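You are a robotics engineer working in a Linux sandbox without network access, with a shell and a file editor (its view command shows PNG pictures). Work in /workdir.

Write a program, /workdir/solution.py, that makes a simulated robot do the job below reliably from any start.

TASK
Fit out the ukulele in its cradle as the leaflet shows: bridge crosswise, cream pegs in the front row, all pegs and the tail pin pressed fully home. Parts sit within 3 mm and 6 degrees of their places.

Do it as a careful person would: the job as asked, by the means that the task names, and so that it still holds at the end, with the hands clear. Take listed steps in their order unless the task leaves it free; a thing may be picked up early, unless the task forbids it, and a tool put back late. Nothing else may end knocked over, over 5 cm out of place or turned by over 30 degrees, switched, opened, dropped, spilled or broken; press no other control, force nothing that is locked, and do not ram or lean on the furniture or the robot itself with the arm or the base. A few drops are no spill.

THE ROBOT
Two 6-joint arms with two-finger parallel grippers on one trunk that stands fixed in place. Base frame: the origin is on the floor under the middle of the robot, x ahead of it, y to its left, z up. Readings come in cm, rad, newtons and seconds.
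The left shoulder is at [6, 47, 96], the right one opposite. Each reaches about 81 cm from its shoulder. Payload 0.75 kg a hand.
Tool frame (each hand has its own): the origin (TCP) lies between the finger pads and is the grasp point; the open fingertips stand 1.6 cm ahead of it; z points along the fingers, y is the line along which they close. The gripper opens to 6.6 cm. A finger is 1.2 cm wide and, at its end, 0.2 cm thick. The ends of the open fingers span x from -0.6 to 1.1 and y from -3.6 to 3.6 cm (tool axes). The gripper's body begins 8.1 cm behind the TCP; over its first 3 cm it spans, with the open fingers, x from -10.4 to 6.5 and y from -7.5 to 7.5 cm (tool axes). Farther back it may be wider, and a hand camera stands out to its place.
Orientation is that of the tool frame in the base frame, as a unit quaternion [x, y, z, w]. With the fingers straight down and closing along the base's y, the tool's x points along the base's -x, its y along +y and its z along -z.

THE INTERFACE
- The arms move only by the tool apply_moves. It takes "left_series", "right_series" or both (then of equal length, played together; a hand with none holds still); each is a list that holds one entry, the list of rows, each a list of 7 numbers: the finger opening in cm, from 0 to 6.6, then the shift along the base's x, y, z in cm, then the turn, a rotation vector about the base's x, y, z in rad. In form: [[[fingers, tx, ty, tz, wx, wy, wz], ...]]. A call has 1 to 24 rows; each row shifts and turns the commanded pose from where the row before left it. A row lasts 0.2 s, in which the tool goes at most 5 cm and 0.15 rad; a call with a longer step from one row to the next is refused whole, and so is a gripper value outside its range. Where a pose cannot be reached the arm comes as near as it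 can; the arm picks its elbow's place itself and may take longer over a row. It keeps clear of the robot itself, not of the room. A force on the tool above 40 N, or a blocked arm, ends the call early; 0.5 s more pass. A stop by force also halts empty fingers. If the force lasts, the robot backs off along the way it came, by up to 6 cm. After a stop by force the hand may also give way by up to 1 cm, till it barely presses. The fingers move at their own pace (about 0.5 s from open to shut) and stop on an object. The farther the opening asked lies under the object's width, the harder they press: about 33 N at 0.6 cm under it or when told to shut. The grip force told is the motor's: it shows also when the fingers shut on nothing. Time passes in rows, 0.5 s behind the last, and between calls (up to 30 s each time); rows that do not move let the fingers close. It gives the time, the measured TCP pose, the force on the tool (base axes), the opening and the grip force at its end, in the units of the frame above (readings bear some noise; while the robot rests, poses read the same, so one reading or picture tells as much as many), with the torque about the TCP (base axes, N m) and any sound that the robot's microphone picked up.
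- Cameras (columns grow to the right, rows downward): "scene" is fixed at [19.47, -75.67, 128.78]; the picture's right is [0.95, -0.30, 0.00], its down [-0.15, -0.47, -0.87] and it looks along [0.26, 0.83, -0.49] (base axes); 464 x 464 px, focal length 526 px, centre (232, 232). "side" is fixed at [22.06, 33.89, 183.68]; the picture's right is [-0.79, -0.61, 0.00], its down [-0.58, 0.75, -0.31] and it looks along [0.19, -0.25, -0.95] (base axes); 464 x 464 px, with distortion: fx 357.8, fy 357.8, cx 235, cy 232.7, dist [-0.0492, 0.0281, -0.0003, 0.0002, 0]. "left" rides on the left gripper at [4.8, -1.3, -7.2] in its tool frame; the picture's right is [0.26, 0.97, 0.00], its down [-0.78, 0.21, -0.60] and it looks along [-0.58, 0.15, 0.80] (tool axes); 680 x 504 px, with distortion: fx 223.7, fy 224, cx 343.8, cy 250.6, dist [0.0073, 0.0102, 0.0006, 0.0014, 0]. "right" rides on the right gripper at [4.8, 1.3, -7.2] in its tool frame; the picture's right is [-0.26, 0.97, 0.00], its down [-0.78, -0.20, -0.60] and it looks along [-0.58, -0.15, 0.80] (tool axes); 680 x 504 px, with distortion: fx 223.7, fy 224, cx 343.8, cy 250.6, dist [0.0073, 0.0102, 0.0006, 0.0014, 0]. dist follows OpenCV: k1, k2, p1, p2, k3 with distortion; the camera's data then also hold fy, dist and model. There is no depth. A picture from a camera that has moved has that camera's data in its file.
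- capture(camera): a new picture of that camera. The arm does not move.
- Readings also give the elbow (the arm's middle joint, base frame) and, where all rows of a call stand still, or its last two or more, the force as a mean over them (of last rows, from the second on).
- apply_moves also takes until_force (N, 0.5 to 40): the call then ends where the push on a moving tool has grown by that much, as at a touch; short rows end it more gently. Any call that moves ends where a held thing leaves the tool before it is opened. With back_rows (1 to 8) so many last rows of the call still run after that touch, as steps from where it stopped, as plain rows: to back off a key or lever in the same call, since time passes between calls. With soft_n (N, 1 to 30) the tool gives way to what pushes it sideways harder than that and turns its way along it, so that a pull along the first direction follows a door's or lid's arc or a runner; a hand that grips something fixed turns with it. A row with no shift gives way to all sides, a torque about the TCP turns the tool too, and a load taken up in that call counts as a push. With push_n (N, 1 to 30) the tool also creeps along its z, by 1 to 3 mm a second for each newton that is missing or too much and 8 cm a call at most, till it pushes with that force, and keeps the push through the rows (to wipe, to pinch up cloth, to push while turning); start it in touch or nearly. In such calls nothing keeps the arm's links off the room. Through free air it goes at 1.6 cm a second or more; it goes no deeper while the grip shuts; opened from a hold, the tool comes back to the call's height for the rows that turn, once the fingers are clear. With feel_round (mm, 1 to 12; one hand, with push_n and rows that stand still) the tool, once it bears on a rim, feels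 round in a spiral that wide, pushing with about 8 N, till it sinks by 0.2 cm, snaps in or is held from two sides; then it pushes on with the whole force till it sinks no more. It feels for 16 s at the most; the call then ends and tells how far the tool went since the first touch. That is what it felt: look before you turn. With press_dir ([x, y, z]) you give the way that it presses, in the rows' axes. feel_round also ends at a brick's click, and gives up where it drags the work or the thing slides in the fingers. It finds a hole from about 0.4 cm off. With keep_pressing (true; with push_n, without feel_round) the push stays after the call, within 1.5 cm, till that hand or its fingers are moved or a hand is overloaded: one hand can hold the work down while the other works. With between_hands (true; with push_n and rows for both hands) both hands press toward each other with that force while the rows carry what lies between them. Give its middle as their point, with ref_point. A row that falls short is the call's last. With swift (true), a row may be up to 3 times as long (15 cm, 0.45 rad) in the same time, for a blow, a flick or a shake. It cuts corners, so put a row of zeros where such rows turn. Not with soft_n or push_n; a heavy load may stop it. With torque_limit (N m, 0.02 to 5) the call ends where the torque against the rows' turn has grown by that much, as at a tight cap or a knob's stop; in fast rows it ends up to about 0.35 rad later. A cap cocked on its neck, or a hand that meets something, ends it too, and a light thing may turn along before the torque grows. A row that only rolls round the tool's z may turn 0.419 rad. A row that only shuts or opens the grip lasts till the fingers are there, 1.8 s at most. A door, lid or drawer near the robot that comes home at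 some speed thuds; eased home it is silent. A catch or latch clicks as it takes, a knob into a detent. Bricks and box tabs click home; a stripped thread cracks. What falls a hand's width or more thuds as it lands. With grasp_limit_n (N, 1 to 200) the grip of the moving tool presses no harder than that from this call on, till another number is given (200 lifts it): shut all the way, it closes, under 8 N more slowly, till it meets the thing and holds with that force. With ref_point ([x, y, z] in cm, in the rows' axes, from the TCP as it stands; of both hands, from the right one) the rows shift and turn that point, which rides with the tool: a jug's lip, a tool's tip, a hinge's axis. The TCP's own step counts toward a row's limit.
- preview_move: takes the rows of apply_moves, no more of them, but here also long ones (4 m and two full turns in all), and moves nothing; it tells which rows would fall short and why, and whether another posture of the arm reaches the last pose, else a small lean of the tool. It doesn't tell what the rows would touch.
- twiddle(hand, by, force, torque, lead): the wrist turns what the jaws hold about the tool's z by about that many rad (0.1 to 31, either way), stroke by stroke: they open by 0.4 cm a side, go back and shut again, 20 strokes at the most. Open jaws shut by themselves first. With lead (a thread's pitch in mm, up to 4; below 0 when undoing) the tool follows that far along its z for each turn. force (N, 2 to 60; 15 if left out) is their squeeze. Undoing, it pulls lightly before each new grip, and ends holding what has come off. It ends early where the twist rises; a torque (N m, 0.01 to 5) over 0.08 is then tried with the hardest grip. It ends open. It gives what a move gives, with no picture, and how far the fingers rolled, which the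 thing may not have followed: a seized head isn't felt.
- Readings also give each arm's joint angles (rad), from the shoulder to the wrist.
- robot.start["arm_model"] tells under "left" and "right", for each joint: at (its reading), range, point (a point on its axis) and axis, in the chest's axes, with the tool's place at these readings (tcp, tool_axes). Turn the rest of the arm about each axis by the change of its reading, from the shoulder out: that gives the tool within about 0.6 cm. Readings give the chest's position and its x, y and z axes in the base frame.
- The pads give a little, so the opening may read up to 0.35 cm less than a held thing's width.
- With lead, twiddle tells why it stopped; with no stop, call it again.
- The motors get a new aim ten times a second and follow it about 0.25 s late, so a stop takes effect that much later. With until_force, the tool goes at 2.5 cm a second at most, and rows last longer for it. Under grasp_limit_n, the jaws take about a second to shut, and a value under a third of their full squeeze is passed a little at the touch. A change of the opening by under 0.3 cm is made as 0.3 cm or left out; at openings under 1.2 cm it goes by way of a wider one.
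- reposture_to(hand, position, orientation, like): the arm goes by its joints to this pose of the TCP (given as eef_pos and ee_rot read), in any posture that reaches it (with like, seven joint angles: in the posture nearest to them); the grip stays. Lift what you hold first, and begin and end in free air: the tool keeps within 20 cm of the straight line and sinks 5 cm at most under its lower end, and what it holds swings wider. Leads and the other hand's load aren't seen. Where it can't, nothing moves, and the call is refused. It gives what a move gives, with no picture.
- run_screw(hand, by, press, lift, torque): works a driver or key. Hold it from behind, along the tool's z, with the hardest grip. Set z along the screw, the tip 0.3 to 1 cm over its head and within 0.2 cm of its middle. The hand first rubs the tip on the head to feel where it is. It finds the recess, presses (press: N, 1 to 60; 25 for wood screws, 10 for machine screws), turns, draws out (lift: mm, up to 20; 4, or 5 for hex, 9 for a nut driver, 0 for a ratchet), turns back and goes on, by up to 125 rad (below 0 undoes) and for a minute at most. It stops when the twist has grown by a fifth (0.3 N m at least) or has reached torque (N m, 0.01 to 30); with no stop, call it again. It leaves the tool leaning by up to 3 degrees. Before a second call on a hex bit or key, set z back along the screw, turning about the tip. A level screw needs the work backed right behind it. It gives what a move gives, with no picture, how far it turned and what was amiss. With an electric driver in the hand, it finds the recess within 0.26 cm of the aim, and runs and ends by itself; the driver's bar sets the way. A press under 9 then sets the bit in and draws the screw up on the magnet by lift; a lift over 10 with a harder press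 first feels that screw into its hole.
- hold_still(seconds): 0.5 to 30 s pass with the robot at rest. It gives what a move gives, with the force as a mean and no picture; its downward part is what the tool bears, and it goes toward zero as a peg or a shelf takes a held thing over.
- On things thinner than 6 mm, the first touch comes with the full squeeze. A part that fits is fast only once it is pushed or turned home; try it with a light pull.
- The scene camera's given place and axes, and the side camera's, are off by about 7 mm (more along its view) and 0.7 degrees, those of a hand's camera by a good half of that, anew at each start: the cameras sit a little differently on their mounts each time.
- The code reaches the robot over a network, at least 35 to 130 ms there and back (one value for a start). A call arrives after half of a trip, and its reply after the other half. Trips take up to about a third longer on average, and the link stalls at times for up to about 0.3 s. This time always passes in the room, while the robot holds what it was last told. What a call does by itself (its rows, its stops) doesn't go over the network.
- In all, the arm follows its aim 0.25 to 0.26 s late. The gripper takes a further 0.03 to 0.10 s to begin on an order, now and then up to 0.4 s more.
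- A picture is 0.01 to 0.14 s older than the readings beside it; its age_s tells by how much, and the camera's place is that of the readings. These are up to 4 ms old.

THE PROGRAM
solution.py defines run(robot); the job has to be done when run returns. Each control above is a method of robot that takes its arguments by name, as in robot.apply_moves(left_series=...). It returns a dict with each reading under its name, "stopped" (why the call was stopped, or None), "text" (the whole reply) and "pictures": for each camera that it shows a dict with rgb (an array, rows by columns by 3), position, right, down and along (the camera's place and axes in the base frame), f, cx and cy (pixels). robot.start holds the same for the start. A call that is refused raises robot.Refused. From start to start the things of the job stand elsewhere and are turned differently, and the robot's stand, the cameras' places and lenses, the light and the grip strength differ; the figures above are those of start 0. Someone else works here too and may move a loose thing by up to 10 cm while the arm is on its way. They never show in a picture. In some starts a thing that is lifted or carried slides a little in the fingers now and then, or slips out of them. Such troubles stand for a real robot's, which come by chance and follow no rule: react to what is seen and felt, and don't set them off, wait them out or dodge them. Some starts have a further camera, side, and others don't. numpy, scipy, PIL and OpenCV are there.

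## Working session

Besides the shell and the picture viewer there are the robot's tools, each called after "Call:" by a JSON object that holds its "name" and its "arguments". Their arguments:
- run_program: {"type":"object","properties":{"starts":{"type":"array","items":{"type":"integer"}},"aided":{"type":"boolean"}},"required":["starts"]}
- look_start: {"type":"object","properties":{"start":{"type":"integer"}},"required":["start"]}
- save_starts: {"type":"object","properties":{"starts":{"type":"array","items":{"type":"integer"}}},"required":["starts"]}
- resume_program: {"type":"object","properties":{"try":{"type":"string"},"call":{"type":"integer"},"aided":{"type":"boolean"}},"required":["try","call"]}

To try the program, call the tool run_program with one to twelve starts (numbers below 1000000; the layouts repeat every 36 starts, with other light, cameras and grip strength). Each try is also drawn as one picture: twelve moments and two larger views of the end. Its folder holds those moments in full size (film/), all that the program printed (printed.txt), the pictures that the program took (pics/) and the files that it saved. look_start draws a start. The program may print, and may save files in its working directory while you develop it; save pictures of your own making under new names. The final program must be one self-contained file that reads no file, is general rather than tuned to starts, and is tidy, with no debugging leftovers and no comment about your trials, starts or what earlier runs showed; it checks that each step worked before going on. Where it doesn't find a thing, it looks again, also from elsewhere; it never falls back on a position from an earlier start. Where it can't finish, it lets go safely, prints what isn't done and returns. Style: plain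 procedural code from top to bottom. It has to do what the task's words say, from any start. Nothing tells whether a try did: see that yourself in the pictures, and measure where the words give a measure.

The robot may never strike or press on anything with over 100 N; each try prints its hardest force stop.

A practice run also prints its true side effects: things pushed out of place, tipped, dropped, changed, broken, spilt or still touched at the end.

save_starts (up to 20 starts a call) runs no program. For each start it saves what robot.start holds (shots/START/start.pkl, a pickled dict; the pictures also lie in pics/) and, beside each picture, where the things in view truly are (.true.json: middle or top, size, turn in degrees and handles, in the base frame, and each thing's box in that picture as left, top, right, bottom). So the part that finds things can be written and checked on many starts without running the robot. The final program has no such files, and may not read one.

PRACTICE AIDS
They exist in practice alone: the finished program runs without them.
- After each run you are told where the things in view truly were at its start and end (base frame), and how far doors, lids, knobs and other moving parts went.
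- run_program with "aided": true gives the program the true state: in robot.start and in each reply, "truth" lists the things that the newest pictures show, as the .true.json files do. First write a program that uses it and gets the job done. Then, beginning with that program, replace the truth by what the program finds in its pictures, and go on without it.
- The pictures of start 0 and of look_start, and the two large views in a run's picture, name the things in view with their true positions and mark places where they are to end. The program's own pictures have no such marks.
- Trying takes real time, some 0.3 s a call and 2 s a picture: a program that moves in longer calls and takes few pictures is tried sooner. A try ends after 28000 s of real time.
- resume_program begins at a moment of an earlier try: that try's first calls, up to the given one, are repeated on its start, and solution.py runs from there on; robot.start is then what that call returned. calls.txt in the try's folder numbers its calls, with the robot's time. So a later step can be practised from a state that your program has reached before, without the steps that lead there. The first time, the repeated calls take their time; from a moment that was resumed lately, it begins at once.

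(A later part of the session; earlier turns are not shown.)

```bash
cd /workdir && ./b.sh && python3 lint.py; cat src/00_head.py src/10_geom.py src/15_kinematics.py src/20_shapes.py src/35_things.py
```

```text
unused [] twice []
long [] 1969 lines
"""Fits out the Tahitian ukulele in its cradle, in the order of the leaflet."""
import cv2
import numpy as np
from scipy.spatial import ConvexHull
from scipy.spatial.transform import Rotation

# ---------------------------------------------------------------- poses (4 x 4 matrices, cm)

UP = np.array([0.0, 0.0, 1.0])
DEG = np.pi / 180


def unit(v):
    v = np.asarray(v, float)
    return v / np.maximum(np.linalg.norm(v, axis=-1, keepdims=True), 1e-12)


def pose(place=(0, 0, 0), axes=np.eye(3)):
    T = np.eye(4)
    T[:3, :3], T[:3, 3] = axes, place
    return T


def turn(rotvec):
    return Rotation.from_rotvec(np.reshape(rotvec, (-1, 3))).as_matrix().reshape(np.shape(rotvec) + (3,))


def spin(axis, degrees):
    return pose(axes=turn(np.eye(3)["xyz".index(axis)] * degrees * DEG))


def inv(T):
    return pose(-T[:3, :3].T @ T[:3, 3], T[:3, :3].T)


def carry(T, points):
    return np.asarray(points, float) @ T[:3, :3].T + T[:3, 3]


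def shifted(T, shift):
    return pose(T[:3, 3] + shift, T[:3, :3])


def twisted(T, twist):
    """T shifted by twist[:3] and turned by twist[3:] about its own origin, in the outer axes."""
    return pose(T[:3, 3] + twist[:3], turn(twist[3:]) @ T[:3, :3])


def twist_to(A, B):
    return np.r_[B[:3, 3] - A[:3, 3], Rotation.from_matrix(B[:3, :3] @ A[:3, :3].T).as_rotvec()]


def apart(A, B):
    """The distance and the angle (degrees) between two poses."""
    twist = twist_to(A, B)
    return np.array([np.linalg.norm(twist[:3]), np.linalg.norm(twist[3:]) / DEG])


def skew(v):
    v = np.asarray(v, float)
    o = np.zeros(v.shape[:-1])
    rows = [[o, -v[..., 2], v[..., 1]], [v[..., 2], o, -v[..., 0]], [-v[..., 1], v[..., 0], o]]
    return np.stack([np.stack(r, -1) for r in rows], -2)


def spread(shift, degrees, axes=np.eye(3)):
    """Covariance of a twist from its deviations along and about the given axes."""
    A = np.kron(np.eye(2), axes)
    return A @ np.diag(np.r_[np.ones(3) * shift, np.ones(3) * degrees * DEG] ** 2) @ A.T


def lever(cov, arm):
    """The covariance of a twist, taken about a point that lies `arm` from its pivot."""
    A = np.eye(6)
    A[:3, 3:] = -skew(arm)
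    return A @ cov @ A.T


def heading(T):
    return np.arctan2(T[1, 0], T[0, 0]) / DEG


def lean(T):
    return np.arccos(np.clip(T[2, 2], -1, 1)) / DEG


def tumbled(T):
    return lean(T) > 45


# ---------------------------------------------------------------- arm kinematics

TURNING = [0, 1, 3, 4, 5, 6]
WRIST_AXES = np.array([[0.0, 0.0, 1.0], [0.0, 1.0, 0.0], [-1.0, 0.0, 0.0]])


def about(axis, angles):
    return turn(np.multiply.outer(angles, np.eye(3)[axis]))


def links_of(start, hand):
    """Lengths and joint limits of an arm, from the robot's own model."""
    model = start["arm_model"][hand]
    points, at = np.array(model["point"]), np.array(model["at"])
    upper, ahead = points[3] - points[1], np.cross(model["axis"][1], UP)
    return dict(shoulder=points[1] + start["chest position"], upper=np.linalg.norm(upper),
                rest=np.arctan2(upper[2], upper @ ahead) + at[1], fore=np.linalg.norm(points[5] - points[3]),
                hand=np.linalg.norm(model["tcp"] - points[5]), sense=model["axis"][0][2], limits=np.array(model["range"])[TURNING])


def skeleton(links, q):
    """The tool's pose, and a point and the direction of each joint's axis."""
    s = links["sense"]
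    waist = about(2, s * q[0])
    fore = waist @ about(1, q[1] + q[2] - np.pi / 2) @ about(0, s * q[3])
    hand = fore @ about(1, q[4]) @ about(0, s * q[5])
    elbow = links["shoulder"] + links["upper"] * (waist @ about(1, q[1] - links["rest"]))[:, 0]
    wrist = elbow + links["fore"] * fore[:, 0]
    points = np.array([links["shoulder"], links["shoulder"], elbow, wrist, wrist, wrist])
    axes = np.array([s * UP, waist[:, 1], waist[:, 1], s * fore[:, 0], fore[:, 1], s * hand[:, 0]])
    return pose(wrist + links["hand"] * hand[:, 0], hand @ WRIST_AXES), points, axes


def tool_at(links, q):
    return skeleton(links, q)[0]


def within_reach(links, q, bend):
    """The joints inside their limits, the hand drawn in till the elbow has that bend at least."""
    q = q + max(0, bend - q[2]) * np.array([0, -0.5, 1, 0, -0.5, 0])
    return np.clip(q, links["limits"][:, 0] + 0.04, links["limits"][:, 1] - 0.04)


def joints_for(links, T):
    """Joint angles, elbow up, for one tool pose or a stack of them. Out of reach the elbow comes out straight."""
    s, a, b = links["sense"], links["upper"], links["fore"]
    wrist = T[..., :3, 3] - links["hand"] * T[..., :3, 2] - links["shoulder"]
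    far = np.linalg.norm(wrist, axis=-1)
    bearing, rise = np.arctan2(wrist[..., 1], wrist[..., 0]), np.arcsin(wrist[..., 2] / far)
    upper = rise + np.arccos(np.clip((a * a + far * far - b * b) / (2 * a * far), -1, 1))
    fore = rise - np.arccos(np.clip((b * b + far * far - a * a) / (2 * b * far), -1, 1))
    M = np.swapaxes(about(2, bearing) @ about(1, -fore), -1, -2) @ T[..., :3, :3] @ WRIST_AXES.T
    shoulder = links["rest"] - upper
    return np.stack([s * bearing, shoulder, np.pi / 2 - fore - shoulder, s * np.arctan2(M[..., 1, 0], -M[..., 2, 0]),
                     np.arccos(np.clip(M[..., 0, 0], -1, 1)), s * np.arctan2(M[..., 0, 1], M[..., 0, 2])], -1)


# ---------------------------------------------------------------- shapes

# A paint is a box in (log red/green, log blue/green, log green), taken against the table's green.
# Further boxes are for gloss or glare, and for shade.
PAINTS = {
    "table": [[(-0.09, 0.09), (-0.12, 0.12), (-0.85, 0.45)]],
    "orange": [[(0.46, 0.72), (-0.75, -0.03), (-0.62, 0.35)], [(0.34, 0.50), (-0.03, 0.20), (-0.10, 0.70)],
               [(0.54, 0.72), (-0.75, -0.20), (-1.90, -0.60)]],
    "wood": [[(0.31, 0.44), (-0.32, -0.04), (-0.40, 0.55)], [(0.26, 0.42), (-0.10, 0.09), (0.18, 0.70)],
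             [(0.29, 0.40), (-0.35, -0.16), (-1.10, -0.40)]],
    "cream": [[(0.18, 0.31), (0.04, 0.25), (-0.45, 0.90)]],
    "bone": [[(0.18, 0.31), (0.04, 0.25), (-0.45, 0.90)], [(0.20, 0.36), (-0.10, 0.14), (-0.90, -0.15)]],
    "brown": [[(0.30, 0.62), (-0.35, 0.15), (-1.50, -0.35)], [(0.28, 0.45), (0.00, 0.25), (-0.80, -0.08)],
              [(0.50, 0.72), (-0.62, -0.20), (-2.40, -1.35)]],
    "black": [[(-0.15, 0.60), (-0.45, 0.45), (-4.00, -0.85)]],
    "ebony": [[(-0.15, 0.45), (-0.30, 0.50), (-4.00, -1.00)], [(0.13, 0.32), (0.08, 0.32), (-1.00, -0.25)]],
    "ink": [[(-0.10, 1.60), (-1.60, 0.45), (-4.00, -0.55)]],
    "brass": [[(0.05, 1.00), (-2.20, -0.66), (-1.60, 0.10)], [(0.30, 0.60), (-1.10, -0.52), (-0.05, 0.90)]],
    "shell": [[(-0.35, 0.55), (-0.30, 0.35), (-3.00, -0.70)], [(0.05, 0.30), (0.12, 0.35), (-0.90, 1.20)]],
    "petal": [[(0.12, 0.32), (0.02, 0.30), (-0.25, 1.20)]],
    "any": [[(-9, 9), (-9, 9), (-9, 9)]],
}
PAINT = {name: k for k, name in enumerate(PAINTS)}
PAINT_BOX = np.array([(3 * boxes)[:3] for boxes in PAINTS.values()], np.float32)
PAINT_SOFT = np.array([0.05, 0.08, 0.14], np.float32)


def circle(radius, x=0.0, y=0.0, n=24):
    a = np.arange(n) * 2 * np.pi / n
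    return np.c_[x + radius * np.cos(a), y + radius * np.sin(a)]


def oblong(length, width, x=0.0, y=0.0):
    return np.array([[1, 1], [-1, 1], [-1, -1], [1, -1]]) * [length / 2, width / 2] + [x, y]


def at_height(outline, z):
    return np.c_[outline, np.full(len(outline), float(z))]


def solid(points, paint, weight=1.0):
    """A convex piece. Its outline in a picture is fitted with that weight."""
    points = np.asarray(points, float)
    planes = np.unique(np.round(ConvexHull(points).equations, 5), axis=0)
    middle = points.mean(0)
    return dict(points=points, planes=planes, paint=PAINT[paint], weight=weight, middle=middle,
                radius=np.linalg.norm(points - middle, axis=1).max())


def prism(outline, z0, z1, paint, weight=1.0):
    return solid(np.r_[at_height(outline, z0), at_height(outline, z1)], paint, weight)


def lathe(profile, paint, weight=1.0, x=0.0, y=0.0):
    return solid(np.vstack([at_height(circle(r, x, y), z) for r, z in profile]), paint, weight)


def marks(outline, z, breadth, inside, outside="any", weight=1.0, wall=0, closed=True):
    """Edges that run anticlockwise round a patch of that breadth on a level face, as rows of
    start, end, inner paint, outer paint, weight, the wall below (+1: seen, -1: hidden, 0: either), and breadth."""
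    a = at_height(outline, z)
    rest = np.tile([PAINT[inside], PAINT[outside], weight, wall, breadth], (len(a), 1))
    rows = np.c_[a, np.roll(a, -1, 0), rest]
    return rows if closed else rows[:-1]


def shape(solids, edges=(), showing=1.0):
    """Of a shiny thing's edges only a share is showing."""
    return dict(solids=solids, marks=np.vstack([np.zeros((0, 11)), *edges]), showing=showing)


# ---------------------------------------------------------------- the things of the job (cm)

# The ukulele's frame: the middle of the sound hole on the top face, y toward the tail.
HALF_BODY = np.array([[1.31, 10.54], [2.92, 10.26], [4.39, 9.63], [5.78, 8.57], [6.83, 7.08], [7.68, 5.47], [8.14, 3.41],
                      [8.33, 1.2], [8.31, -1.02], [7.83, -3.04], [7.08, -5.52], [5.88, -8.11], [5.12, -10.37], [4.55, -12.34],
                      [3.43, -14.69], [2.36, -16.59], [2.2, -18.0], [2.11, -25.0], [2.11, -31.89], [2.78, -33.09],
                      [3.72, -34.65], [3.85, -37.0], [3.95, -41.0], [3.97, -44.61], [3.45, -45.83], [2.53, -46.48], [1.38, -46.9]])
TOP_HEIGHT = 3.8
TAIL_HOLE, FRETBOARD_MIDDLE, NUT_SLOT, DOWELS = 8.3, -21.15, -31.85, (-14.5, -27.5)
MEDALLION_PITS = [(2.7, -8.5), (-2.7, -8.5)]
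PEG_ROWS, PEG_COLUMNS = {"black": 2.3, "cream": -2.3}, (-35.5, -38.5, -41.5, -44.5)
FINGERTIP = np.array([0.34, 0.0, 1.6])


def mirrored(half):
    return np.r_[half[::-1], half * [-1, 1]]


def ukulele_shape():
    edges = [marks(mirrored(HALF_BODY), -0.1, 4, "orange", "table", 0.3, -1),
             marks(mirrored(HALF_BODY), -2.5, 4, "orange", "any", 0.1, 1),
             marks(circle(0.43, 0, TAIL_HOLE, 16), 0, 0.85, "ink", "orange"),
             marks(oblong(3.66, 0.87, 0, NUT_SLOT), 0, 0.85, "ink", "orange", 0.5),
             marks(circle(5.05, n=48), 0, 0.5, "any", "orange", 0.3, -1)]
    for k in range(36):
        angles, radii = (10 * k + np.array([-4.18, 0, 4.18])) * DEG, np.array([5.47, 6.59, 5.47])
        edges.append(marks(np.c_[radii * np.cos(angles), radii * np.sin(angles)], 0, 0.5, "ink", "orange", closed=False))
    edges += [marks(circle(0.435, x, y, 16), 0, 0.85, "ink", "orange") for x in PEG_ROWS.values() for y in PEG_COLUMNS]
    edges += [marks(circle(1.45, x, y), 0, 1.5, "any", "orange", 0.5, -1) for x, y in MEDALLION_PITS]
    solids = [prism(mirrored(HALF_BODY[a:b]) * [0.97, 1], -2.5, -0.1, "orange", 0) for a, b in ((15, 19), (0, 16), (18, 27))]
    solids += [prism(circle(4.6), -1, -0.09, "ink", 0)] + [lathe([(0.3, 0), (0.3, 0.66), (0.19, 0.9)], "cream", 1, 0, y) for y in DOWELS]
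    return shape(solids, edges)


def fingers_shape(width):
    """The two fingers at that opening, in the tool's frame."""
    wedge = np.array([(0.84, 0, 1.6), (-0.165, 0, 1.6), (0.84, 0.18, 1.6), (-0.165, 0.18, 1.6), (1.9, 0.55, -3.75), (1.9, 2.55, -3.75),
                      (-2.69, 0.71, -5.45), (-2.69, 2.85, -5.45), (1.57, 0.7, -5.45), (1.57, 2.5, -5.45)])
    bulge = [(1.8, -3.75), (2.32, -4.27), (2.58, -4.85), (2.45, -5.45), (1.8, -5.85), (1.8, -9), (-2.8, -9), (-2.8, -5.3), (-0.3, -3.8)]
    root = np.array([(x, y, z) for x, z in bulge for y in (0.15 - 0.1 * z, 3.1)])
    return shape([solid(points * [1, side, 1] + [0, side * width / 2, 0], "black", weight)
                  for side in (-1, 1) for points, weight in ((wedge, 1), (root, 0))])


def peg_shape(paint):
    return shape([lathe([(0.3, 0), (0.4, 0.15), (0.4, 1.35)], paint, 0.2), lathe([(0.68, 1.35), (0.68, 1.56)], paint),
                  lathe([(0.36, 1.56), (0.36, 2.39)], paint), lathe([(0.64, 2.39), (0.8, 2.54), (0.8, 3.62), (0.58, 3.9)], paint)])


def pin_shape():
    rings = [marks(circle(r), z, 0.8, "brass", "brass", 0.6, wall) for r, z, wall in ((0.6, 3.18, 0), (0.9, 2.87, 1), (0.9, 1.96, 1))]
    return shape([lathe([(0.3, 0), (0.4, 0.15), (0.4, 1.35)], "brass", 0.3), lathe([(0.75, 1.35), (0.75, 1.57)], "brass", 0.6),
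                  lathe([(0.45, 1.57), (0.9, 1.96), (0.9, 2.87), (0.6, 3.18)], "brass")], rings, 0.82)


def medallion_shape():
    angles = np.arange(7, 18) * np.pi / 6
    petal = np.c_[0.72 + 0.45 * np.cos(angles), 0.26 * np.sin(angles)]
    return shape([prism(circle(0.9), 1.3, 1.401, "petal", 0), lathe([(1.4, 0), (1.4, 1.2), (1.23, 1.4)], "shell", 0.5)],
                 [marks(petal @ about(2, k * np.pi / 3)[:2, :2], 1.4, 0.5, "petal", closed=False) for k in range(6)])


def soundboard_shape():
    return shape([prism(oblong(5.4, 1.8), 0.6, 1.8, "brown", 1.5), prism(circle(5, n=48), 0, 0.6, "wood", 0.7)],
                 [marks(oblong(4.47, 0.48), 1.8, 0.48, "ink", weight=0.5)])


def fretboard_shape():
    holes = [marks(circle(0.356, 0, y, 12), 0.86, 0.69, "any", "brown", 2) for y in (6.65, -6.39)]
    frets = [21.36 - 31.56 * 2 ** (-k / 12) for k in (1, *range(3, 13), 14, 15)]
    sides = [marks(np.array([[-1.9, y - side * 0.055], [1.9, y - side * 0.055]])[::-side], 0.915, 0.3, "brown", weight=0.3, closed=False)
             for y in frets for side in (-1, 1)]
    return shape([prism(oblong(4.19, 20.42, 0, 0.03), 0, 0.8, "brown")], holes + sides)


def rack_shape():
    return shape([prism(oblong(9.43, 23.9), 0, 1.75, "wood")])


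def block_shape():
    return shape([prism(oblong(6, 10), 0, 1.0, "wood")], [marks(oblong(3.65, 0.9, 0, y), 1.0, 0.9, "any", "wood", 0.2) for y in (-3, 3)])


def fixtures_shape():
    """The room taken up by the bars of the cradle, and by the leaflet, which leans back behind the ukulele."""
    bars = [oblong(19.6, 4), oblong(7.6, 4, 0, -24.5), oblong(11.6, 4, 0, -40.5), oblong(4, 61, 0, -18.3)]
    leaflet = [(x, y, z - TOP_HEIGHT) for x, z in ((10, 0), (24, 27), (45, 27), (45, 0)) for y in (-56, 14)]
    return shape([solid(leaflet, "any", 0)] + [prism(bar, -TOP_HEIGHT, -1.0, "any", 0) for bar in bars])


def across(axis, width, heights, drawback=0.0):
    return [(np.array([0, 0, z]), np.eye(3)["xyz".index(axis)], width, drawback + 0.3 * k) for k, z in enumerate(heights)]


# What is known of each kind of thing:
#   form, raised     its shape, and how far over the table it rests
#   tries            how often to try to fit that shape to a picture
#   lies, slant      the ways it can lie (turn about x, and the turn about z after which it looks the same), and how unevenly
#   rights           from a lean of how many degrees it safely falls back on its foot
#   pinches          where to take it (point, closing direction, width, drawback)
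#   past             how far level fingers are to reach past the axis of a round part, which they would else squeeze away
#   rim              how far from its middle and how high it can be drawn along with the fingertips
#   alike            the step between turns that fit its seat alike
#   foot, depth      the points that go into its seat, and how deep
#   slotted          whether it is a plain block and that seat a slot, on whose end it may ride
#   lookout          from where to look at the seat before the part hides it
#   cants, lead      by how many degrees to dip its far side along x and y, and how far short of the seat to land it
#   bearing          how far below to aim while it bears on the rim
#   entry, home      from what depth on it is caught, and how near the bottom it counts as home
#   play, askew      the covariance of its pose in its seat, and of what it may be off if it has not got in
#   pushes, presses  the forces (and rockings) with which to push it in from the grip, and those with which to press it from above
#   holds            where the ukulele is to be held down meanwhile
LOOSE_FIT = dict(depth=0.6, bearing=0.1, entry=0.06, home=0.27, slotted=False, rights=0, past=0, pushes=(), presses=(6, 10),
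                 play=spread([0.03, 0.03, 0.2], 2), askew=spread([0.1, 0.1, 0.4], 6))
SLOT_FIT = dict(LOOSE_FIT, lies=[(0, 180), (90, 180)], alike=180, slotted=True,
                play=spread([0.15, 0.03, 0.2], [2, 6, 0.5]), askew=spread([0.2, 0.05, 0.4], [3, 8, 0.5]))
PUSH_FIT = dict(LOOSE_FIT, lies=[(0, 15), (83, 360), (180, 15)], alike=15, foot=at_height(circle(0.3, n=8), 0), depth=1.35,
                cants=[(0, 0)], lead=(0, 0), bearing=0.5, entry=0.2, home=-np.inf, past=0.35,
                pushes=((7, ()), (14, (-1.2, 1.0))), presses=(19, 22, 25, 22, 25, 28, 22, 25, 28, 30))
KINDS = {
    "ukulele": dict(form=ukulele_shape(), lies=[(0, 360)], raised=TOP_HEIGHT - 2.5, tries=18),
    "rack": dict(form=rack_shape(), lies=[(0, 180)]),
    "block": dict(form=block_shape(), lies=[(0, 180)]),
    "soundboard": dict(LOOSE_FIT, form=soundboard_shape(), lies=[(0, 180)], alike=180, foot=at_height(circle(5), 0),
                       cants=[(1.8, 1.8)], lead=(0.25, 0.25), rim=np.array([3.4, 0.6]),
                       pinches=across("y", 1.8, [1.1]) + across("x", 5.4, [1.1], 2.0)),
    "fretboard": dict(LOOSE_FIT, form=fretboard_shape(), lies=[(0, 180)], alike=360, raised=0.4, slant=(0.4, 3, 10), tries=8,
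                      foot=np.array([[0, y - FRETBOARD_MIDDLE, 0] for y in DOWELS]), depth=0.9, lookout=(-4.5, 0, 0),
                      cants=[(0, 0), (-5, 0), (-10, 0)], lead=(0.03, 0.03), bearing=0.4, entry=0.19,
                      askew=spread([0.3, 0.4, 0.5], [3, 14, 3]),
                      pinches=[(np.array([0, y, 0.4]), np.eye(3)[0], 4.2, (y / 6) ** 2) for y in range(-8, 9, 2)]),
    "nut": dict(SLOT_FIT, form=shape([prism(oblong(3.6, 0.8), 0, 1.8, "ebony")]), foot=at_height(oblong(3.6, 0.8), 0),
                cants=[(4, 4)], lead=(0.4, 0.13), rights=12,
                pinches=across("y", 0.8, [1.1, 1.35, 1.55]) + across("y", 0.8, [1.7], 2.0) + across("x", 3.6, [1.1, 1.4], 0.6)
                + across("z", 1.8, [0.9], 1.0)),
    "saddle": dict(SLOT_FIT, form=shape([prism(oblong(4.4, 0.4), 0, 1.9, "bone")]), foot=at_height(oblong(4.4, 0.4), 0),
                   cants=[(3.5, 6)], lead=(0.4, 0.12), rights=4,
                   pinches=across("y", 0.4, [1.2]) + across("x", 4.4, [1.2], 0.6) + across("z", 1.9, [0.95], 1.0)),
    "medallion": dict(LOOSE_FIT, form=medallion_shape(), lies=[(0, 60), (90, 360), (180, 15)], alike=15, foot=at_height(circle(1.4), 0),
                      cants=[(6, 6)], lead=(0.25, 0.25), home=0.42, rights=30, past=0.75, pinches=across("x", 2.8, [0.85])),
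    "tail pin": dict(PUSH_FIT, form=pin_shape(), pinches=across("x", 1.8, [2.2]), holds=[np.array([0, -40, 0])]),
    "cream peg": dict(PUSH_FIT, form=peg_shape("cream"), pinches=across("x", 1.6, [2.75])),
    "black peg": dict(PUSH_FIT, form=peg_shape("ebony"), pinches=across("x", 1.6, [2.75])),
}


def is_round(part):
    return part["alike"] <= 15
```

```bash
cd /workdir && cat src/75_hands.py
```

```text
# ---------------------------------------------------------------- taking and letting go


def slackness(part, shift, degrees):
    """The covariance of a held part that may have slid or turned so much between the fingertips."""
    tool = part["on"]["local"]
    cov = spread([shift, min(shift / 4, 0.03), shift], [min(degrees / 3, 2.5), degrees, min(degrees / 2, 4)], tool[:3, :3])
    return lever(cov, place_of(part)[:3, 3] - carry(tool, FINGERTIP))


def held(part):
    return "hand" in part and part["on"] is part["hand"] and part["hand"]["width"] > 0.5 * part["pinched"]


def follow_host(world, view, part):
    """Finds a part's host anew if that is itself a part, which a touch may shift in its seat or knock out of it."""
    host = part["host"]
    if "host" in host:
        loosen(world, host, spread([0.02, 0.02, 0.005], [0.05, 0.05, 0.3]))
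        shown = locate(world, view, host, 0.5, spread([0.15, 0.15, 0.05], [0.6, 0.6, 4]))
        host["doubted"] = not shown and (host.get("doubted") or in_plain_view(world, view, host))


def see_held(world, part):
    """A look at a held part and at what lies under it. False if the part is no longer in the hand."""
    if not held(part):
        return False
    view = look(world, part["hand"])
    follow_host(world, view, part)
    loosen(world, part, slackness(part, 0.015, 0.4))
    any(locate(world, view, part, 0.45, slackness(part, *slack)) for slack in ((0.3, 8), (0.7, 20)))
    return True


def see_standing(world, arm, part):
    """A look at a part that stands free or in its holder."""
    view, holder = look(world, arm), part["on"]
    part["last"] = place_of(part)[:3, 3]
    if not holder.get("stocked"):
        return review(world, view, part)
    shown = sum(locate(world, view, thing) for thing in world["things"].values() if holder is thing or holder is thing["on"])
    if shown and not (in_plain_view(world, view, part) and sighting(world, view, part)["share"] < 0.2):
        return True
    unstock(world, holder)
    return False


def come_to(world, arm, part, tool, opening):
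    """Brings the tool to a pose on a standing part, given in that part's frame. False if the part is not where it was."""
    planned, seen = place_of(part), False
    call_up(world, arm)
    arm["opening"] = opening
    for height in (5, 1.8):
        travel(world, arm, shifted(place_of(part) @ tool, height * UP))
        seen |= see_standing(world, arm, part)
        if not known(part) or np.any(apart(planned, place_of(part)) > [2, 12]):
            return False
    if not seen:
        forget(world, part)
        return False
    steer(world, arm, place_of(part) @ tool, [0.22, 0.22, 0.1], 7)
    return True


def draw_near(world, part):
    """Slides a flat part toward the shoulder, with the shut fingertips bearing on its near rim."""
    arm = reach_for(world["arms"], place_of(part)[:3, 3])[0]
    way = -radial(arm, place_of(part))
    tool = reach_for([arm], place_of(part)[:3, 3] + part["rim"] @ np.array([way, UP]) + 0.6 * UP)[1]
    if come_to(world, arm, part, inv(place_of(part)) @ tool, 0):
        pressed = shifted(arm["local"], -1.8 * UP)
        move(world, arm, pressed, shifted(pressed, 6 * way), pace=0.5, free=False)
        move(world, arm, shifted(arm["local"], 3 * UP), pace=1.0, free=False)
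        forget(world, part)


def pick(world, part, plan):
    """Takes the part with the planned grip. False if it is not where the plan has it, or is not in the hand afterwards."""
    if part["slotted"]:
        part["local"] = part["local"] @ inv(place_of(part)) @ plan["start"]
    arm, grip = plan["arm"], inv(place_of(part)) @ plan["start"] @ plan["grip"]
    if not come_to(world, arm, part, grip, min(plan["width"] + 2 * FINGER_ROOM + 0.2, WIDE_OPEN)):
        return False
    fingers_to(world, arm, 0)
    holder = part["on"]
    part.update(hand=arm, pinched=plan["width"], origins=releases(part, place_of(part)) * (holder is world["things"]["table"]))
    off = (inv(arm["local"]) @ place_of(part) @ grip)[:3, 3] * [1, 0, 1]
    put(world, part, arm["local"] @ pose(off) @ inv(grip), np.zeros((6, 6)), arm)
    loosen(world, part, slackness(part, 0.1, 2))
    move(world, arm, shifted(arm["local"], 3 * UP), pace=1.0, free=False)
    if not held(part) and holder.get("stocked"):
        unstock(world, holder)
    return see_held(world, part)


def let_go(world, part, support):
    """Opens the fingers as wide as there is room for, and lifts the hand off the part."""
    arm, heights = part["hand"], widened(height_map(world, part), 0.2)
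    relax(world, arm)
    openings = np.minimum(part["pinched"] + np.array([2.5, 1.6, 1.1, 0.7]), WIDE_OPEN)
    roomy = [w for w in openings if headroom(heights, arm["local"][None], *gripper_points(w))[0] > 0]
    put(world, part, place_of(part), spread(0.15, 3), support)
    fingers_to(world, arm, (roomy or openings[-1:])[0])
    move(world, arm, shifted(arm["local"], 3.5 * UP), pace=1.0, free=False)


# ---------------------------------------------------------------- setting a part into its seat


def seat_of(part, lift=0.0):
    """The part's seat, turned the way round that is nearest to how the part is now."""
    seat = place_of(part["host"]) @ part["seat"]
    yaw = heading(inv(seat) @ place_of(part))
    return seat @ pose(lift * UP) @ spin("z", yaw if is_round(part) else part["alike"] * round(yaw / part["alike"]))


def over_rim(part):
    """How high the points of the part's foot are over the rim of its seat."""
    return carry(inv(seat_of(part, part["depth"])) @ place_of(part), part["foot"])[:, 2]


def off_seat(part):
    """How far the part's foot is aside of its seat."""
    return np.linalg.norm((carry(inv(seat_of(part)) @ place_of(part), part["foot"]) - part["foot"])[:, :2], axis=1).max()


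def proud(part):
    return over_rim(part).max() + part["depth"]


def lead_of(part):
    """From where the part is to land to the middle of its seat."""
    seat = seat_of(part)
    return seat[:3, :3] @ (far_side(part["hand"], part, seat) * [*part["lead"], 0])


def caught(part):
    """Whether the whole foot is under the rim. One that shows below the bottom, or short of the middle, is that much higher."""
    heights, short = over_rim(part), (seat_of(part) - place_of(part))[:3, 3] @ unit(lead_of(part))
    highest = heights.max() + max(-part["depth"] - heights.min(), 0) + max(short, 0) / 2
    return highest < -part["entry"] and off_seat(part) < 0.24 + part["entry"]


def joint_rates(part):
    """How a held part shifts, and turns about the vertical, with each joint."""
    arm = part["hand"]
    points, axes = skeleton(arm["links"], arm["q"])[1:]
    return np.c_[np.cross(axes, place_of(part)[:3, 3] - misreading(arm)[:3] - points), axes[:, 2]].T


def sink(world, part, by, shift=np.zeros(3), yaw=0.0):
    """Lowers a held part by the shoulder alone, while waist and wrist make up the rest of a shift and a turn.
    The elbow, which sticks, is left alone. Tells how far the part came down."""
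    arm, before, rates = part["hand"], place_of(part)[2, 3], joint_rates(part)
    aim = arm["aim"].copy()
    aim[FINE_JOINTS] += np.linalg.solve(rates[:, FINE_JOINTS], [*shift, yaw])
    lag = lag_terms(arm, arm["q"], np.ones(6))[SHOULDER] @ arm["lags"][SHOULDER]
    aim[SHOULDER] = arm["q"][SHOULDER] + lag - by / rates[2, SHOULDER]
    send(world, arm, [(arm["aim"] + aim) / 2, aim])
    return before - place_of(part)[2, 3]


def bottom_out(world, part, most):
    """Lowers a held part till it bears on something, or by that much."""
    push, end = 0.25, place_of(part)[2, 3] - most
    while push < 0.6 and place_of(part)[2, 3] > end and not part["hand"]["astray"]:
        push += 0.15 * (sink(world, part, push) < 0.06)


def line_up(world, part, cant, aside):
    """Brings the held part just over the near side of its seat, far side dipped. Gives the pose in which it is to land."""
    arm = part["hand"]
    for attempt in range(6):
        seat = seat_of(part, part["depth"])
        landing = shifted(canted(arm, part, seat, cant, part["foot"]), aside - lead_of(part))
        hover = shifted(landing, 0.7 * UP + 0.2 * radial(arm, seat))
        miss = twist_to(place_of(part), hover)
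        if attempt and np.linalg.norm(miss[:2]) < 0.35 and abs(miss[2]) < 0.35 and np.linalg.norm(miss[3:]) < 1.5 * DEG:
            break
        if over_rim(part).min() < 0.2:
            move(world, arm, shifted(arm["local"], (0.8 - over_rim(part).min()) * UP), pace=0.4, free=False)
        regain(world, arm)
        steer(world, arm, hover @ inv(part["local"]), 0.2)
        if not see_held(world, part):
            break
    return landing


def feel_in(world, part, landing):
    """Steers the held part down on the landing. From there it slides across the seat till it drops in or gets nowhere."""
    arm, push, stalls, lead = part["hand"], 0.2, 0, lead_of(part)
    for _ in range(30):
        heights = over_rim(part)
        if arm["astray"] or heights.max() < -part["entry"] - 0.18 or stalls > 4 + np.linalg.norm(lead) / 0.06:
            break
        miss = twist_to(place_of(part), shifted(landing, 2 * lead * (stalls > 0)))
        rates = joint_rates(part)[:3, SHOULDER]
        shift = (0.7 * (miss[:3] - min(miss[2], 0) * rates / rates[2])).clip(-0.08, 0.08) * [1, 1, 0]
        came = sink(world, part, max(push, heights.min() / 2), shift, 0 if is_round(part) or stalls else 0.6 * miss[5])
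        if came > 0.05:
            push = 0.2
        elif over_rim(part).min() < -0.04 or push > 0.6:
            push, stalls = push + np.clip(part["bearing"] - push, -0.15, 0.15), stalls + 1
        else:
            push += 0.15


def bear_down(world, arm, goal, newtons, rocks=()):
    """Pushes straight down toward the goal, and eases off.
    A cocked peg jams, so till something snaps the wrist rocks to and fro by those degrees."""
    pushing, aim = move(world, arm, goal, pace=0.3, free=False, newtons=newtons), arm["aim"]
    for degrees in rocks:
        if pushing and "snap" not in world["heard"]:
            end = aim + degrees * DEG * np.eye(6)[PITCH]
            pushing = send(world, arm, [*np.linspace(arm["aim"], end, 4 + int(4 * abs(degrees)))[1:], end])
    relax(world, arm)


def push_in(world, part):
    """Takes a part that has entered its seat as far down as the grip will. False if it has come out again."""
    if not part["pushes"]:
        bottom_out(world, part, over_rim(part).min() + part["depth"] + 0.05)
    for newtons, rocks in part["pushes"]:
        bear_down(world, part["hand"], seat_of(part, 0.2) @ inv(part["local"]), newtons, rocks)
        if "snap" in world["heard"]:
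            break
        if see_held(world, part) and over_rim(part).min() > -0.15:
            return False
    return True


def enter(world, part, cant):
    """Offers the held part to its seat, a little farther off the middle each time, till its whole foot is in.
    Gives up on a seat that has come adrift, and on a block that has been pushed far along the fingers."""
    grip = part["local"]
    for attempt in range(10):
        aside = 0.05 * np.sqrt(attempt) * np.array([np.cos(2.4 * attempt), np.sin(2.4 * attempt), 0])
        landing = line_up(world, part, cant, aside)
        if not held(part) or apart(place_of(part), landing)[0] > 3:
            return False
        feel_in(world, part, landing)
        if not see_held(world, part):
            return False
        if caught(part) and push_in(world, part):
            return True
        slid = part["slotted"] and apart(grip, part["local"])[0] > 0.9
        if slid or upset(part["host"]) or strain(part["hand"], landing @ inv(part["local"])) > HOPELESS:
            break
    return False


def inspect(world, view, part):
    """Measures how high and how straight a part sits in its seat. False if it does not show there."""
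    follow_host(world, view, part)
    T = seat_of(part, 0.2) if known(part) else place_of(part["host"]) @ part["seat"]
    put(world, part, T, part["play"] + spread(0, [0, 0, 30 * is_round(part)]), part["host"])
    return locate(world, view, part, 0.55, part["askew"]) and proud(part) > -0.2


def in_seat(part):
    return over_rim(part).min() < -0.15 and off_seat(part) < 0.3


def is_home(part):
    return proud(part) < part["home"] and apart(seat_of(part), place_of(part))[1] < 4.5


def upset(host):
    """Whether a part that carries another has left its own seat, or no longer shows there."""
    return "host" in host and (host.get("doubted") or not is_home(host))


def overlook(world, part, roll):
    """A slanting look at a part's seat, with the hand rolled by that many degrees."""
    top = carry(place_of(part["host"]) @ part["seat"], corners_of(part["form"])[:, 2].max() * UP)
    arm, tool = reach_for(world["arms"], top + 4 * UP)
    tool = tool @ spin("z", roll)
    call_up(world, arm)
    arm["opening"] = WIDE_OPEN
    travel(world, arm, shifted(tool, 3.5 * tool[:3, 0] * [1, 1, 0]))
    return look(world, arm)


def poise(world, thing, point):
    """Brings shut fingertips just over a point of a thing. Gives the hand, and its pose with the fingertips on the base's origin."""
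    arm, tool = reach_for(world["arms"], carry(place_of(thing), point))
    axes = tool[:3, :3]
    tool = pose(-axes @ (FINGERTIP - [np.clip(8 * axes[2, 0], -0.45, 0.45), 0, 0]), axes)
    call_up(world, arm)
    arm["opening"] = 0
    travel(world, arm, shifted(tool, carry(place_of(thing), point) + 2 * UP))
    look(world, arm)
    steer(world, arm, shifted(tool, carry(place_of(thing), point) + 0.5 * UP), 0.12)
    look(world, arm)
    return arm, tool


def hold_down(world, thing, point):
    """Parks a hand with its fingertips bearing lightly on a point of a thing."""
    arm, tool = poise(world, thing, point)
    move(world, arm, shifted(tool, carry(place_of(thing), point)), pace=0.3, free=False, newtons=5)
    arm["parked"] = True
    return arm


def press(world, part, newtons):
    """Presses on top of a part with the shut fingers, while the other hand holds the ukulele in its cradle if need be."""
    top = corners_of(part["form"])[:, 2].max() * UP
    helpers = [hold_down(world, part["host"], point) for point in part.get("holds", ())]
    arm, tool = poise(world, part, top)
    bear_down(world, arm, shifted(tool, carry(seat_of(part, 0.2), top)), newtons, (-1.5, 1.2, -3, 2.4) if part["pushes"] else ())
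    for hand in (arm, *helpers):
        move(world, hand, shifted(hand["local"], 2.5 * UP), pace=1.0, free=False)
        fingers_to(world, hand, 4)
        hand["parked"] = False
    return arm


def make_sure(world, part):
    """Checks that a part is home, and presses it while it is in its seat but not home. A push fit is home once it has snapped."""
    arm = part["hand"]
    for newtons in (*part["presses"], None):
        snapped = bool(part["pushes"]) and "snap" in world["heard"]
        seen = inspect(world, look(world, arm), part)
        if part["slotted"] or not (seen or snapped):
            seen = any(inspect(world, overlook(world, part, roll), part) for roll in (80, -80, 40, -40, 0))
        if snapped or seen and is_home(part):
            return True
        if not seen:
            forget(world, part)
        if not seen or not in_seat(part) or newtons is None:
            return False
        arm = press(world, part, newtons)


def approach(world, part, goal):
    """Brings the held part over the goal, by way of a place from which the hand is placed against the ukulele."""
    arm, over = part["hand"], shifted(goal, (part["depth"] + 1.4) * UP)
    for offset in (part.get("lookout", (0, 0, 4)), (-4.5, 0, 4), (-7, 0, 9)):
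        travel(world, arm, shifted(over, offset) @ inv(part["local"]), part)
        if not see_held(world, part):
            return False
        if arm["placed"]:
            break
    travel(world, arm, over @ inv(part["local"]), part)
    return see_held(world, part)


def install(world, part):
    """Carries the held part to its seat, sets it in and lets go. False if it did not get in."""
    goal = best_goal(world, part, seatings(part["hand"], part))
    if not (approach(world, part, goal["pose"]) and enter(world, part, goal["cant"])):
        return False
    let_go(world, part, part["host"])
    return True


# ---------------------------------------------------------------- setting a part down on the table


def bare_spots(world, arm, part):
    """Places in the middle of the table with room for the part, by a fresh picture. Those near the table's edge come last."""
    call_up(world, arm)
    travel(world, arm, pointing(arm, *STATIONS[arm["name"]][1]), part if part["on"] is arm else None)
    view, level = look(world, arm), place_of(world["things"]["table"])[2, 3]
    spots = np.array([(x, y, level) for x in range(30, 56, 2) for y in range(-24, 25, 2)])
    room = np.linalg.norm(part["foot"], axis=1).max() + 2.2
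    rings = np.vstack([at_height(circle(radius, n=16), 0) for radius in np.arange(0.3, room + 0.5, 0.5)])
    ahead = np.array([(x, y, 0) for x in (-6, -8, -10) for y in range(-8, 9, 2)])
    green = paint_map(view, PAINT["table"])
    bare, margin = (lookup(green, project(view, spots[:, None] + probes), cv2.BORDER_CONSTANT).mean(1) for probes in (rings, ahead))
    order, chosen = np.argsort(np.linalg.norm(spots[:, :2] - [42, 0], axis=1) + 25 * np.maximum(0.75 - margin, 0)), []
    for spot in spots[order[bare[order] > bare.max() - 0.03]]:
        chosen += [spot] * all(np.linalg.norm(spot - other) > 5 for other in chosen)
    return chosen


def rests_on(part, spots, ways):
    """The poses in which a part can rest on the spots, in the first so many ways that it can lie."""
    return [pose(spot) @ spin("z", yaw) @ lying(part, tip)
            for spot in spots for tip, period in part["lies"][:ways] for yaw in range(0, period, 15)]


def releases(part, rest, drawback=0.0, leaning=False):
    """The goals at which a part may be let go so as to come to rest in that pose: as it is to rest, or leaning a little."""
    leans = {0, part["rights"], -part["rights"]} if leaning and not tumbled(rest) else {0}
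    corners, goals = corners_of(part["form"]), []
    for T in aliases(part, rest):
        for degrees in leans:
            leant = T @ spin("x", degrees)
            goals.append(dict(pose=shifted(leant, (carry(T, corners)[:, 2].min() - carry(leant, corners)[:, 2].min()) * UP),
                              rest=T, drawback=drawback + 2 * bool(degrees) + AWKWARD / 2 * tumbled(rest)))
    return goals


def plan_relay(world, part):
    """The best plan to set the part down on the table. Each way of resting there is charged with what the rest of the way costs:
    straight to the seat, or, for a tumbled part, by way of standing it up."""
    upended, heights = tumbled(place_of(part)), height_map(world, part)
    rests = rests_on(part, bare_spots(world, reach_for(world["arms"], place_of(part)[:3, 3])[0], part), 1 + upended)
    grips, arms = grips_of(part, upended), world["arms"]
    takes = grips[2] + [[grip_costs(arm, grips, aliases(part, T), heights, 2 * FINGER_ROOM).min(0) for arm in arms] for T in rests]
    ends = np.array([goal_costs(arm, grips, seatings(arm, part), heights).min(0) for arm in arms])
    onward = (takes + ends).min((1, 2))
    if upended:
        stood = [goal for T, cost in zip(rests, onward) if not tumbled(T) and cost < AWKWARD for goal in releases(part, T, cost, True)]
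        ends = np.array([goal_costs(arm, grips, stood, heights).min(0) for arm in arms]) if stood else ends
        onward = np.minimum(onward, (takes + ends).min((1, 2)))
    goals = [goal for T, cost in zip(rests, onward) if cost < onward.min() + 2 * AWKWARD for goal in releases(part, T, cost, upended)]
    return dict(plan_transfer(world, part, goals), relay=goals)


def set_down(world, part, goals):
    """Sets the held part on the table, at the one of the goals that suits the grip. Keeps hold of it if the hand can't get there."""
    arm, table, chosen = part["hand"], world["things"]["table"], best_goal(world, part, goals)
    goal, rest = chosen["pose"], chosen["rest"]
    travel(world, arm, shifted(goal, 2.5 * UP) @ inv(part["local"]), part)
    for gap in (1.0, 0.7):
        if not see_held(world, part):
            return False
        regain(world, arm)
        steer(world, arm, shifted(goal, gap * UP) @ inv(part["local"]), 0.25)
    bottom_out(world, part, place_of(part)[2, 3] - goal[2, 3] + 1.8)
    if place_of(part)[2, 3] > goal[2, 3] + 2:
        return False
    let_go(world, part, table)
    rest_at(world, part, twisted(rest, twist_to(goal, place_of(part)) * [1, 1, 0, 0, 0, 1]), slant_of(part, rest), 0.3, 5)
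    return review(world, look(world, arm), part)


def put_aside(world, part):
    """Frees the hand of a part that did not get to its place: puts it back where it stood, or else wherever there is room."""
    move(world, part["hand"], shifted(part["hand"]["local"], 3 * UP), pace=1.0, free=False)
    if part["origins"]:
        set_down(world, part, part["origins"])
    if held(part):
        spots = bare_spots(world, part["hand"], part)
        set_down(world, part, [goal for rest in rests_on(part, spots, 2) for goal in releases(part, rest)])
```

```bash
cd /workdir && cat src/70_survey.py src/80_job.py
```

```text
# ---------------------------------------------------------------- finding the things

# Places (x, y, z, tilt) from which a hand's camera takes in the table.
STATIONS = {"left": [(48, 10, 98, 15), (42, 5, 96, 0), (44, 36, 98, 0), (52, 36, 98, 25), (34, 28, 96, 0)],
            "right": [(48, -10, 98, 15), (42, -5, 96, 0), (44, -36, 98, 0), (52, -30, 98, 20), (34, -24, 96, 0)]}
PARKED = {"left": (36, 46, 102, 0), "right": (36, -46, 102, 0)}
WORK_AREA = (26, -54), (72, 54)


def park(world, arm):
    if not arm.get("parked"):
        travel(world, arm, pointing(arm, *PARKED[arm["name"]]))
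        arm["parked"] = True


def call_up(world, arm):
    """Gives an arm the table to itself."""
    for other in world["arms"]:
        if other is not arm:
            park(world, other)
    if arm.get("parked"):
        arm.update(parked=False, astray=True)


def stock(world, view, holder):
    """Enters what stands in a holder, which is turned whichever way round the picture bears out.
    A part that was taken out may lie elsewhere."""
    parts = [part for part in world["parts"] if part.get("kept", [None])[0] is holder and not known(part)]
    fingers = [(view["fingers"], place_of(view["arm"]))]
    ways = [holder["local"] @ spin("z", degrees) for degrees in (0, 180)]
    shares = np.array([[fit(view, part["form"], place_of(holder["on"]) @ way @ part["kept"][1], spread(0.2, 1), fingers, tries=1)["share"]
                        for part in parts] for way in ways])
    best = shares.sum(1).argmax()
    whole = in_frame(view, project(view, carry(place_of(holder), corners_of(holder["form"]))), -10).all()
    if shares[best].sum() > (0.3 if whole else 0.5) * len(parts) + 0.15:
        holder.update(local=ways[best], stocked=True)
        for part, share in zip(parts, shares[best]):
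            if share > 0.6 or "hand" not in part:
                put(world, part, place_of(holder) @ part["kept"][1], lever(spread([0.04, 0.04, 0.02], [1.5, 1.5, 5]), -1.3 * UP), holder)
        for part, share in zip(parts, shares[best]):
            if "hand" in part:
                search(world, view, part, max(0.65, share + 0.1))


def unstock(world, holder):
    holder.update(stocked=False, local=None)
    for part in world["parts"]:
        if part["on"] is holder:
            part.update(on=None, local=None)


def forget(world, part):
    """Marks a part as lost, and with it the holder that it stood in."""
    support = part["on"]
    part.update(last=place_of(part)[:3, 3], on=None, local=None)
    if support.get("stocked"):
        unstock(world, support)


def take_stock(world, view):
    """Checks or finds all that stands free on the table."""
    for thing in world["things"].values():
        if "form" not in thing or "done" in thing or thing.get("stocked") or thing["name"] == "ukulele" and view["arm"]["placed"]:
            continue
        if thing["name"] in ("rack", "block"):
            if search(world, view, thing):
                stock(world, view, thing)
        elif "kept" not in thing or "hand" in thing and thing["on"] is not thing["kept"][0]:
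            review(world, view, thing)


def survey(world, enough, jitter=0.0):
    """Looks over the table from one station after another till there is enough."""
    for arm in world["arms"]:
        for k, (x, y, z, tilt) in enumerate(STATIONS[arm["name"]]):
            if enough(arm, k):
                break
            call_up(world, arm)
            travel(world, arm, pointing(arm, x + jitter, y + 2 * jitter, z - abs(jitter), tilt))
            take_stock(world, look(world, arm))


def set_up(robot):
    """The world before anything is seen: the table, the hands, and the parts with their seats, in the leaflet's order."""
    world = dict(robot=robot, things={}, cov=np.zeros((0, 0)), parts=[], heard="", begun=False)
    put(world, add_thing(world, "table"), pose([50, 0, TABLE_HEIGHT]), spread([0, 0, 0.5], 0))
    world["arms"] = [add_arm(world, hand) for hand in ("left", "right")]
    ukulele, rack, block = (add_thing(world, name, **KINDS[name]) for name in ("ukulele", "rack", "block"))

    def add_part(name, kind, host, place, kept=None):
        part = add_thing(world, name, kind=kind, host=host, seat=pose(place), tried=[], **KINDS[kind])
        if kept:
            part["kept"] = kept[0], pose(kept[1])
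        world["parts"].append(part)
        return part

    soundboard = add_part("soundboard", "soundboard", ukulele, (0, 0, -0.6))
    add_part("fretboard", "fretboard", ukulele, (0, FRETBOARD_MIDDLE, 0))
    add_part("nut", "nut", ukulele, (0, NUT_SLOT, -0.6))
    add_part("saddle", "saddle", soundboard, (0, 0, 1.2), (block, (0, 3, 0.5)))
    add_part("tail pin", "tail pin", ukulele, (0, TAIL_HOLE, -1.35), (rack, (0, -10, 0.4)))
    for k, (x, y) in enumerate(MEDALLION_PITS):
        add_part(f"medallion {k + 1}", "medallion", ukulele, (x, y, -0.6))
    for colour, x in PEG_ROWS.items():
        for k, y in enumerate(PEG_COLUMNS):
            add_part(f"{colour} peg {k + 1}", f"{colour} peg", ukulele, (x, y, -1.35), (rack, (2.75 * np.sign(x), 10 - 5 * k, 0.4)))
    return world


# ---------------------------------------------------------------- the job


def missing(world):
    return [thing for thing in world["things"].values() if not known(thing)]


def accounted_for(part):
    return known(part) and known(part["host"])


def find(world, part, first):
    """Looks for a part, and for what it goes into, round where the part last was (from that viewpoint on), then over the whole table.
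    At first, what shows from afar where a close look found nothing is passed over."""
    for dx, dy, height in np.roll([(0, 0, 9), (-4, 7, 12), (-4, -7, 12), (-9, 0, 16), (6, 0, 12)], -first, 0) if "last" in part else ():
        x, y = np.clip(part["last"][:2] + [dx, dy], *WORK_AREA)
        arm, tool = reach_for(world["arms"], np.array([x, y, TABLE_HEIGHT + 3 + height]))
        call_up(world, arm)
        arm["opening"] = WIDE_OPEN
        travel(world, arm, tool)
        take_stock(world, look(world, arm))
        if accounted_for(part):
            return True
    for jitter in (0, 3, -3):
        part["not at"] = [part["last"]] if "last" in part and not jitter else []
        survey(world, lambda *_: accounted_for(part), jitter)
    return accounted_for(part)


def too_far(world, part):
    """Whether a part that can be drawn along lies beyond easy reach."""
    reach = min(np.linalg.norm((place_of(part)[:3, 3] - arm["links"]["shoulder"])[:2]) for arm in world["arms"])
    return "rim" in part and reach > 67 and plan_transfer(world, part)["cost"] > AWKWARD / 2


def choose_plan(world, part):
    """Straight to the seat, or by way of the table if no one grip will do."""
    plan = plan_transfer(world, part)
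    if plan["cost"] > AWKWARD:
        relay = plan_relay(world, part)
        if relay["cost"] + AWKWARD / 2 < plan["cost"]:
            return relay
    return plan


def carry_out(world, part, plan):
    """One go at a plan, which ends with the hand empty. True if the part was let go in its seat."""
    arm, world["heard"] = plan["arm"], ""
    picked = pick(world, part, plan)
    part["tried"].append((plan["start"] @ plan["grip"], AWKWARD if arm["astray"] and not picked else 1))
    if picked and "relay" in plan:
        set_down(world, part, plan["relay"])
    elif picked and install(world, part):
        return True
    if held(part):
        put_aside(world, part)
    if part["on"] is arm:
        if not held(part):
            move(world, arm, shifted(arm["local"], 3 * UP), pace=1.0, free=False)
        forget(world, part)
        fingers_to(world, arm, WIDE_OPEN)
    return False


def mend_host(world, part):
    """Whether what the part goes into is in place. A host that was upset is fitted anew, and the part is then looked for anew."""
    host = part["host"]
    if host.get("done") and upset(host):
        del host["done"]
        forget(world, host)
        host.update(done=fit_part(world, host), doubted=False)
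        if known(part):
            forget(world, part)
    return host.get("done", True)


def fit_part(world, part):
    """Takes a part to its seat, and starts anew when it goes astray. A push fit that is in its hole is never drawn out again."""
    doubts = 0
    for attempt in range(12):
        if not mend_host(world, part):
            return False
        lost = not known(part)
        if not (accounted_for(part) or find(world, part, 2 * doubts)):
            return False
        if lost and "hand" in part and in_seat(part):
            part["hand"] = overlook(world, part, 0)["arm"]
        elif attempt < 5 and too_far(world, part):
            draw_near(world, part)
            continue
        else:
            plan = choose_plan(world, part)
            if plan["cost"] > HOPELESS:
                doubts += 1
                if doubts > 2:
                    return False
                forget(world, part)
                continue
            if not carry_out(world, part, plan):
                continue
        if make_sure(world, part) and not upset(part["host"]):
            return True
        if part["pushes"] and known(part) and in_seat(part):
            return False
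    return False


def run(robot):
    world = set_up(robot)
    for arm in world["arms"]:
        regain(world, arm)
    survey(world, lambda arm, k: k >= 3 and (arm["name"] == "left" or not missing(world)))
    world["begun"] = True
    for part in world["parts"]:
        part["done"] = fit_part(world, part)
        if not known(world["things"]["ukulele"]):
            break
    for arm in world["arms"]:
        park(world, arm)
    undone = [part["name"] for part in world["parts"] if not part.get("done")]
    print("Not done: " + ", ".join(undone) if undone else "The ukulele is fitted out.")
```

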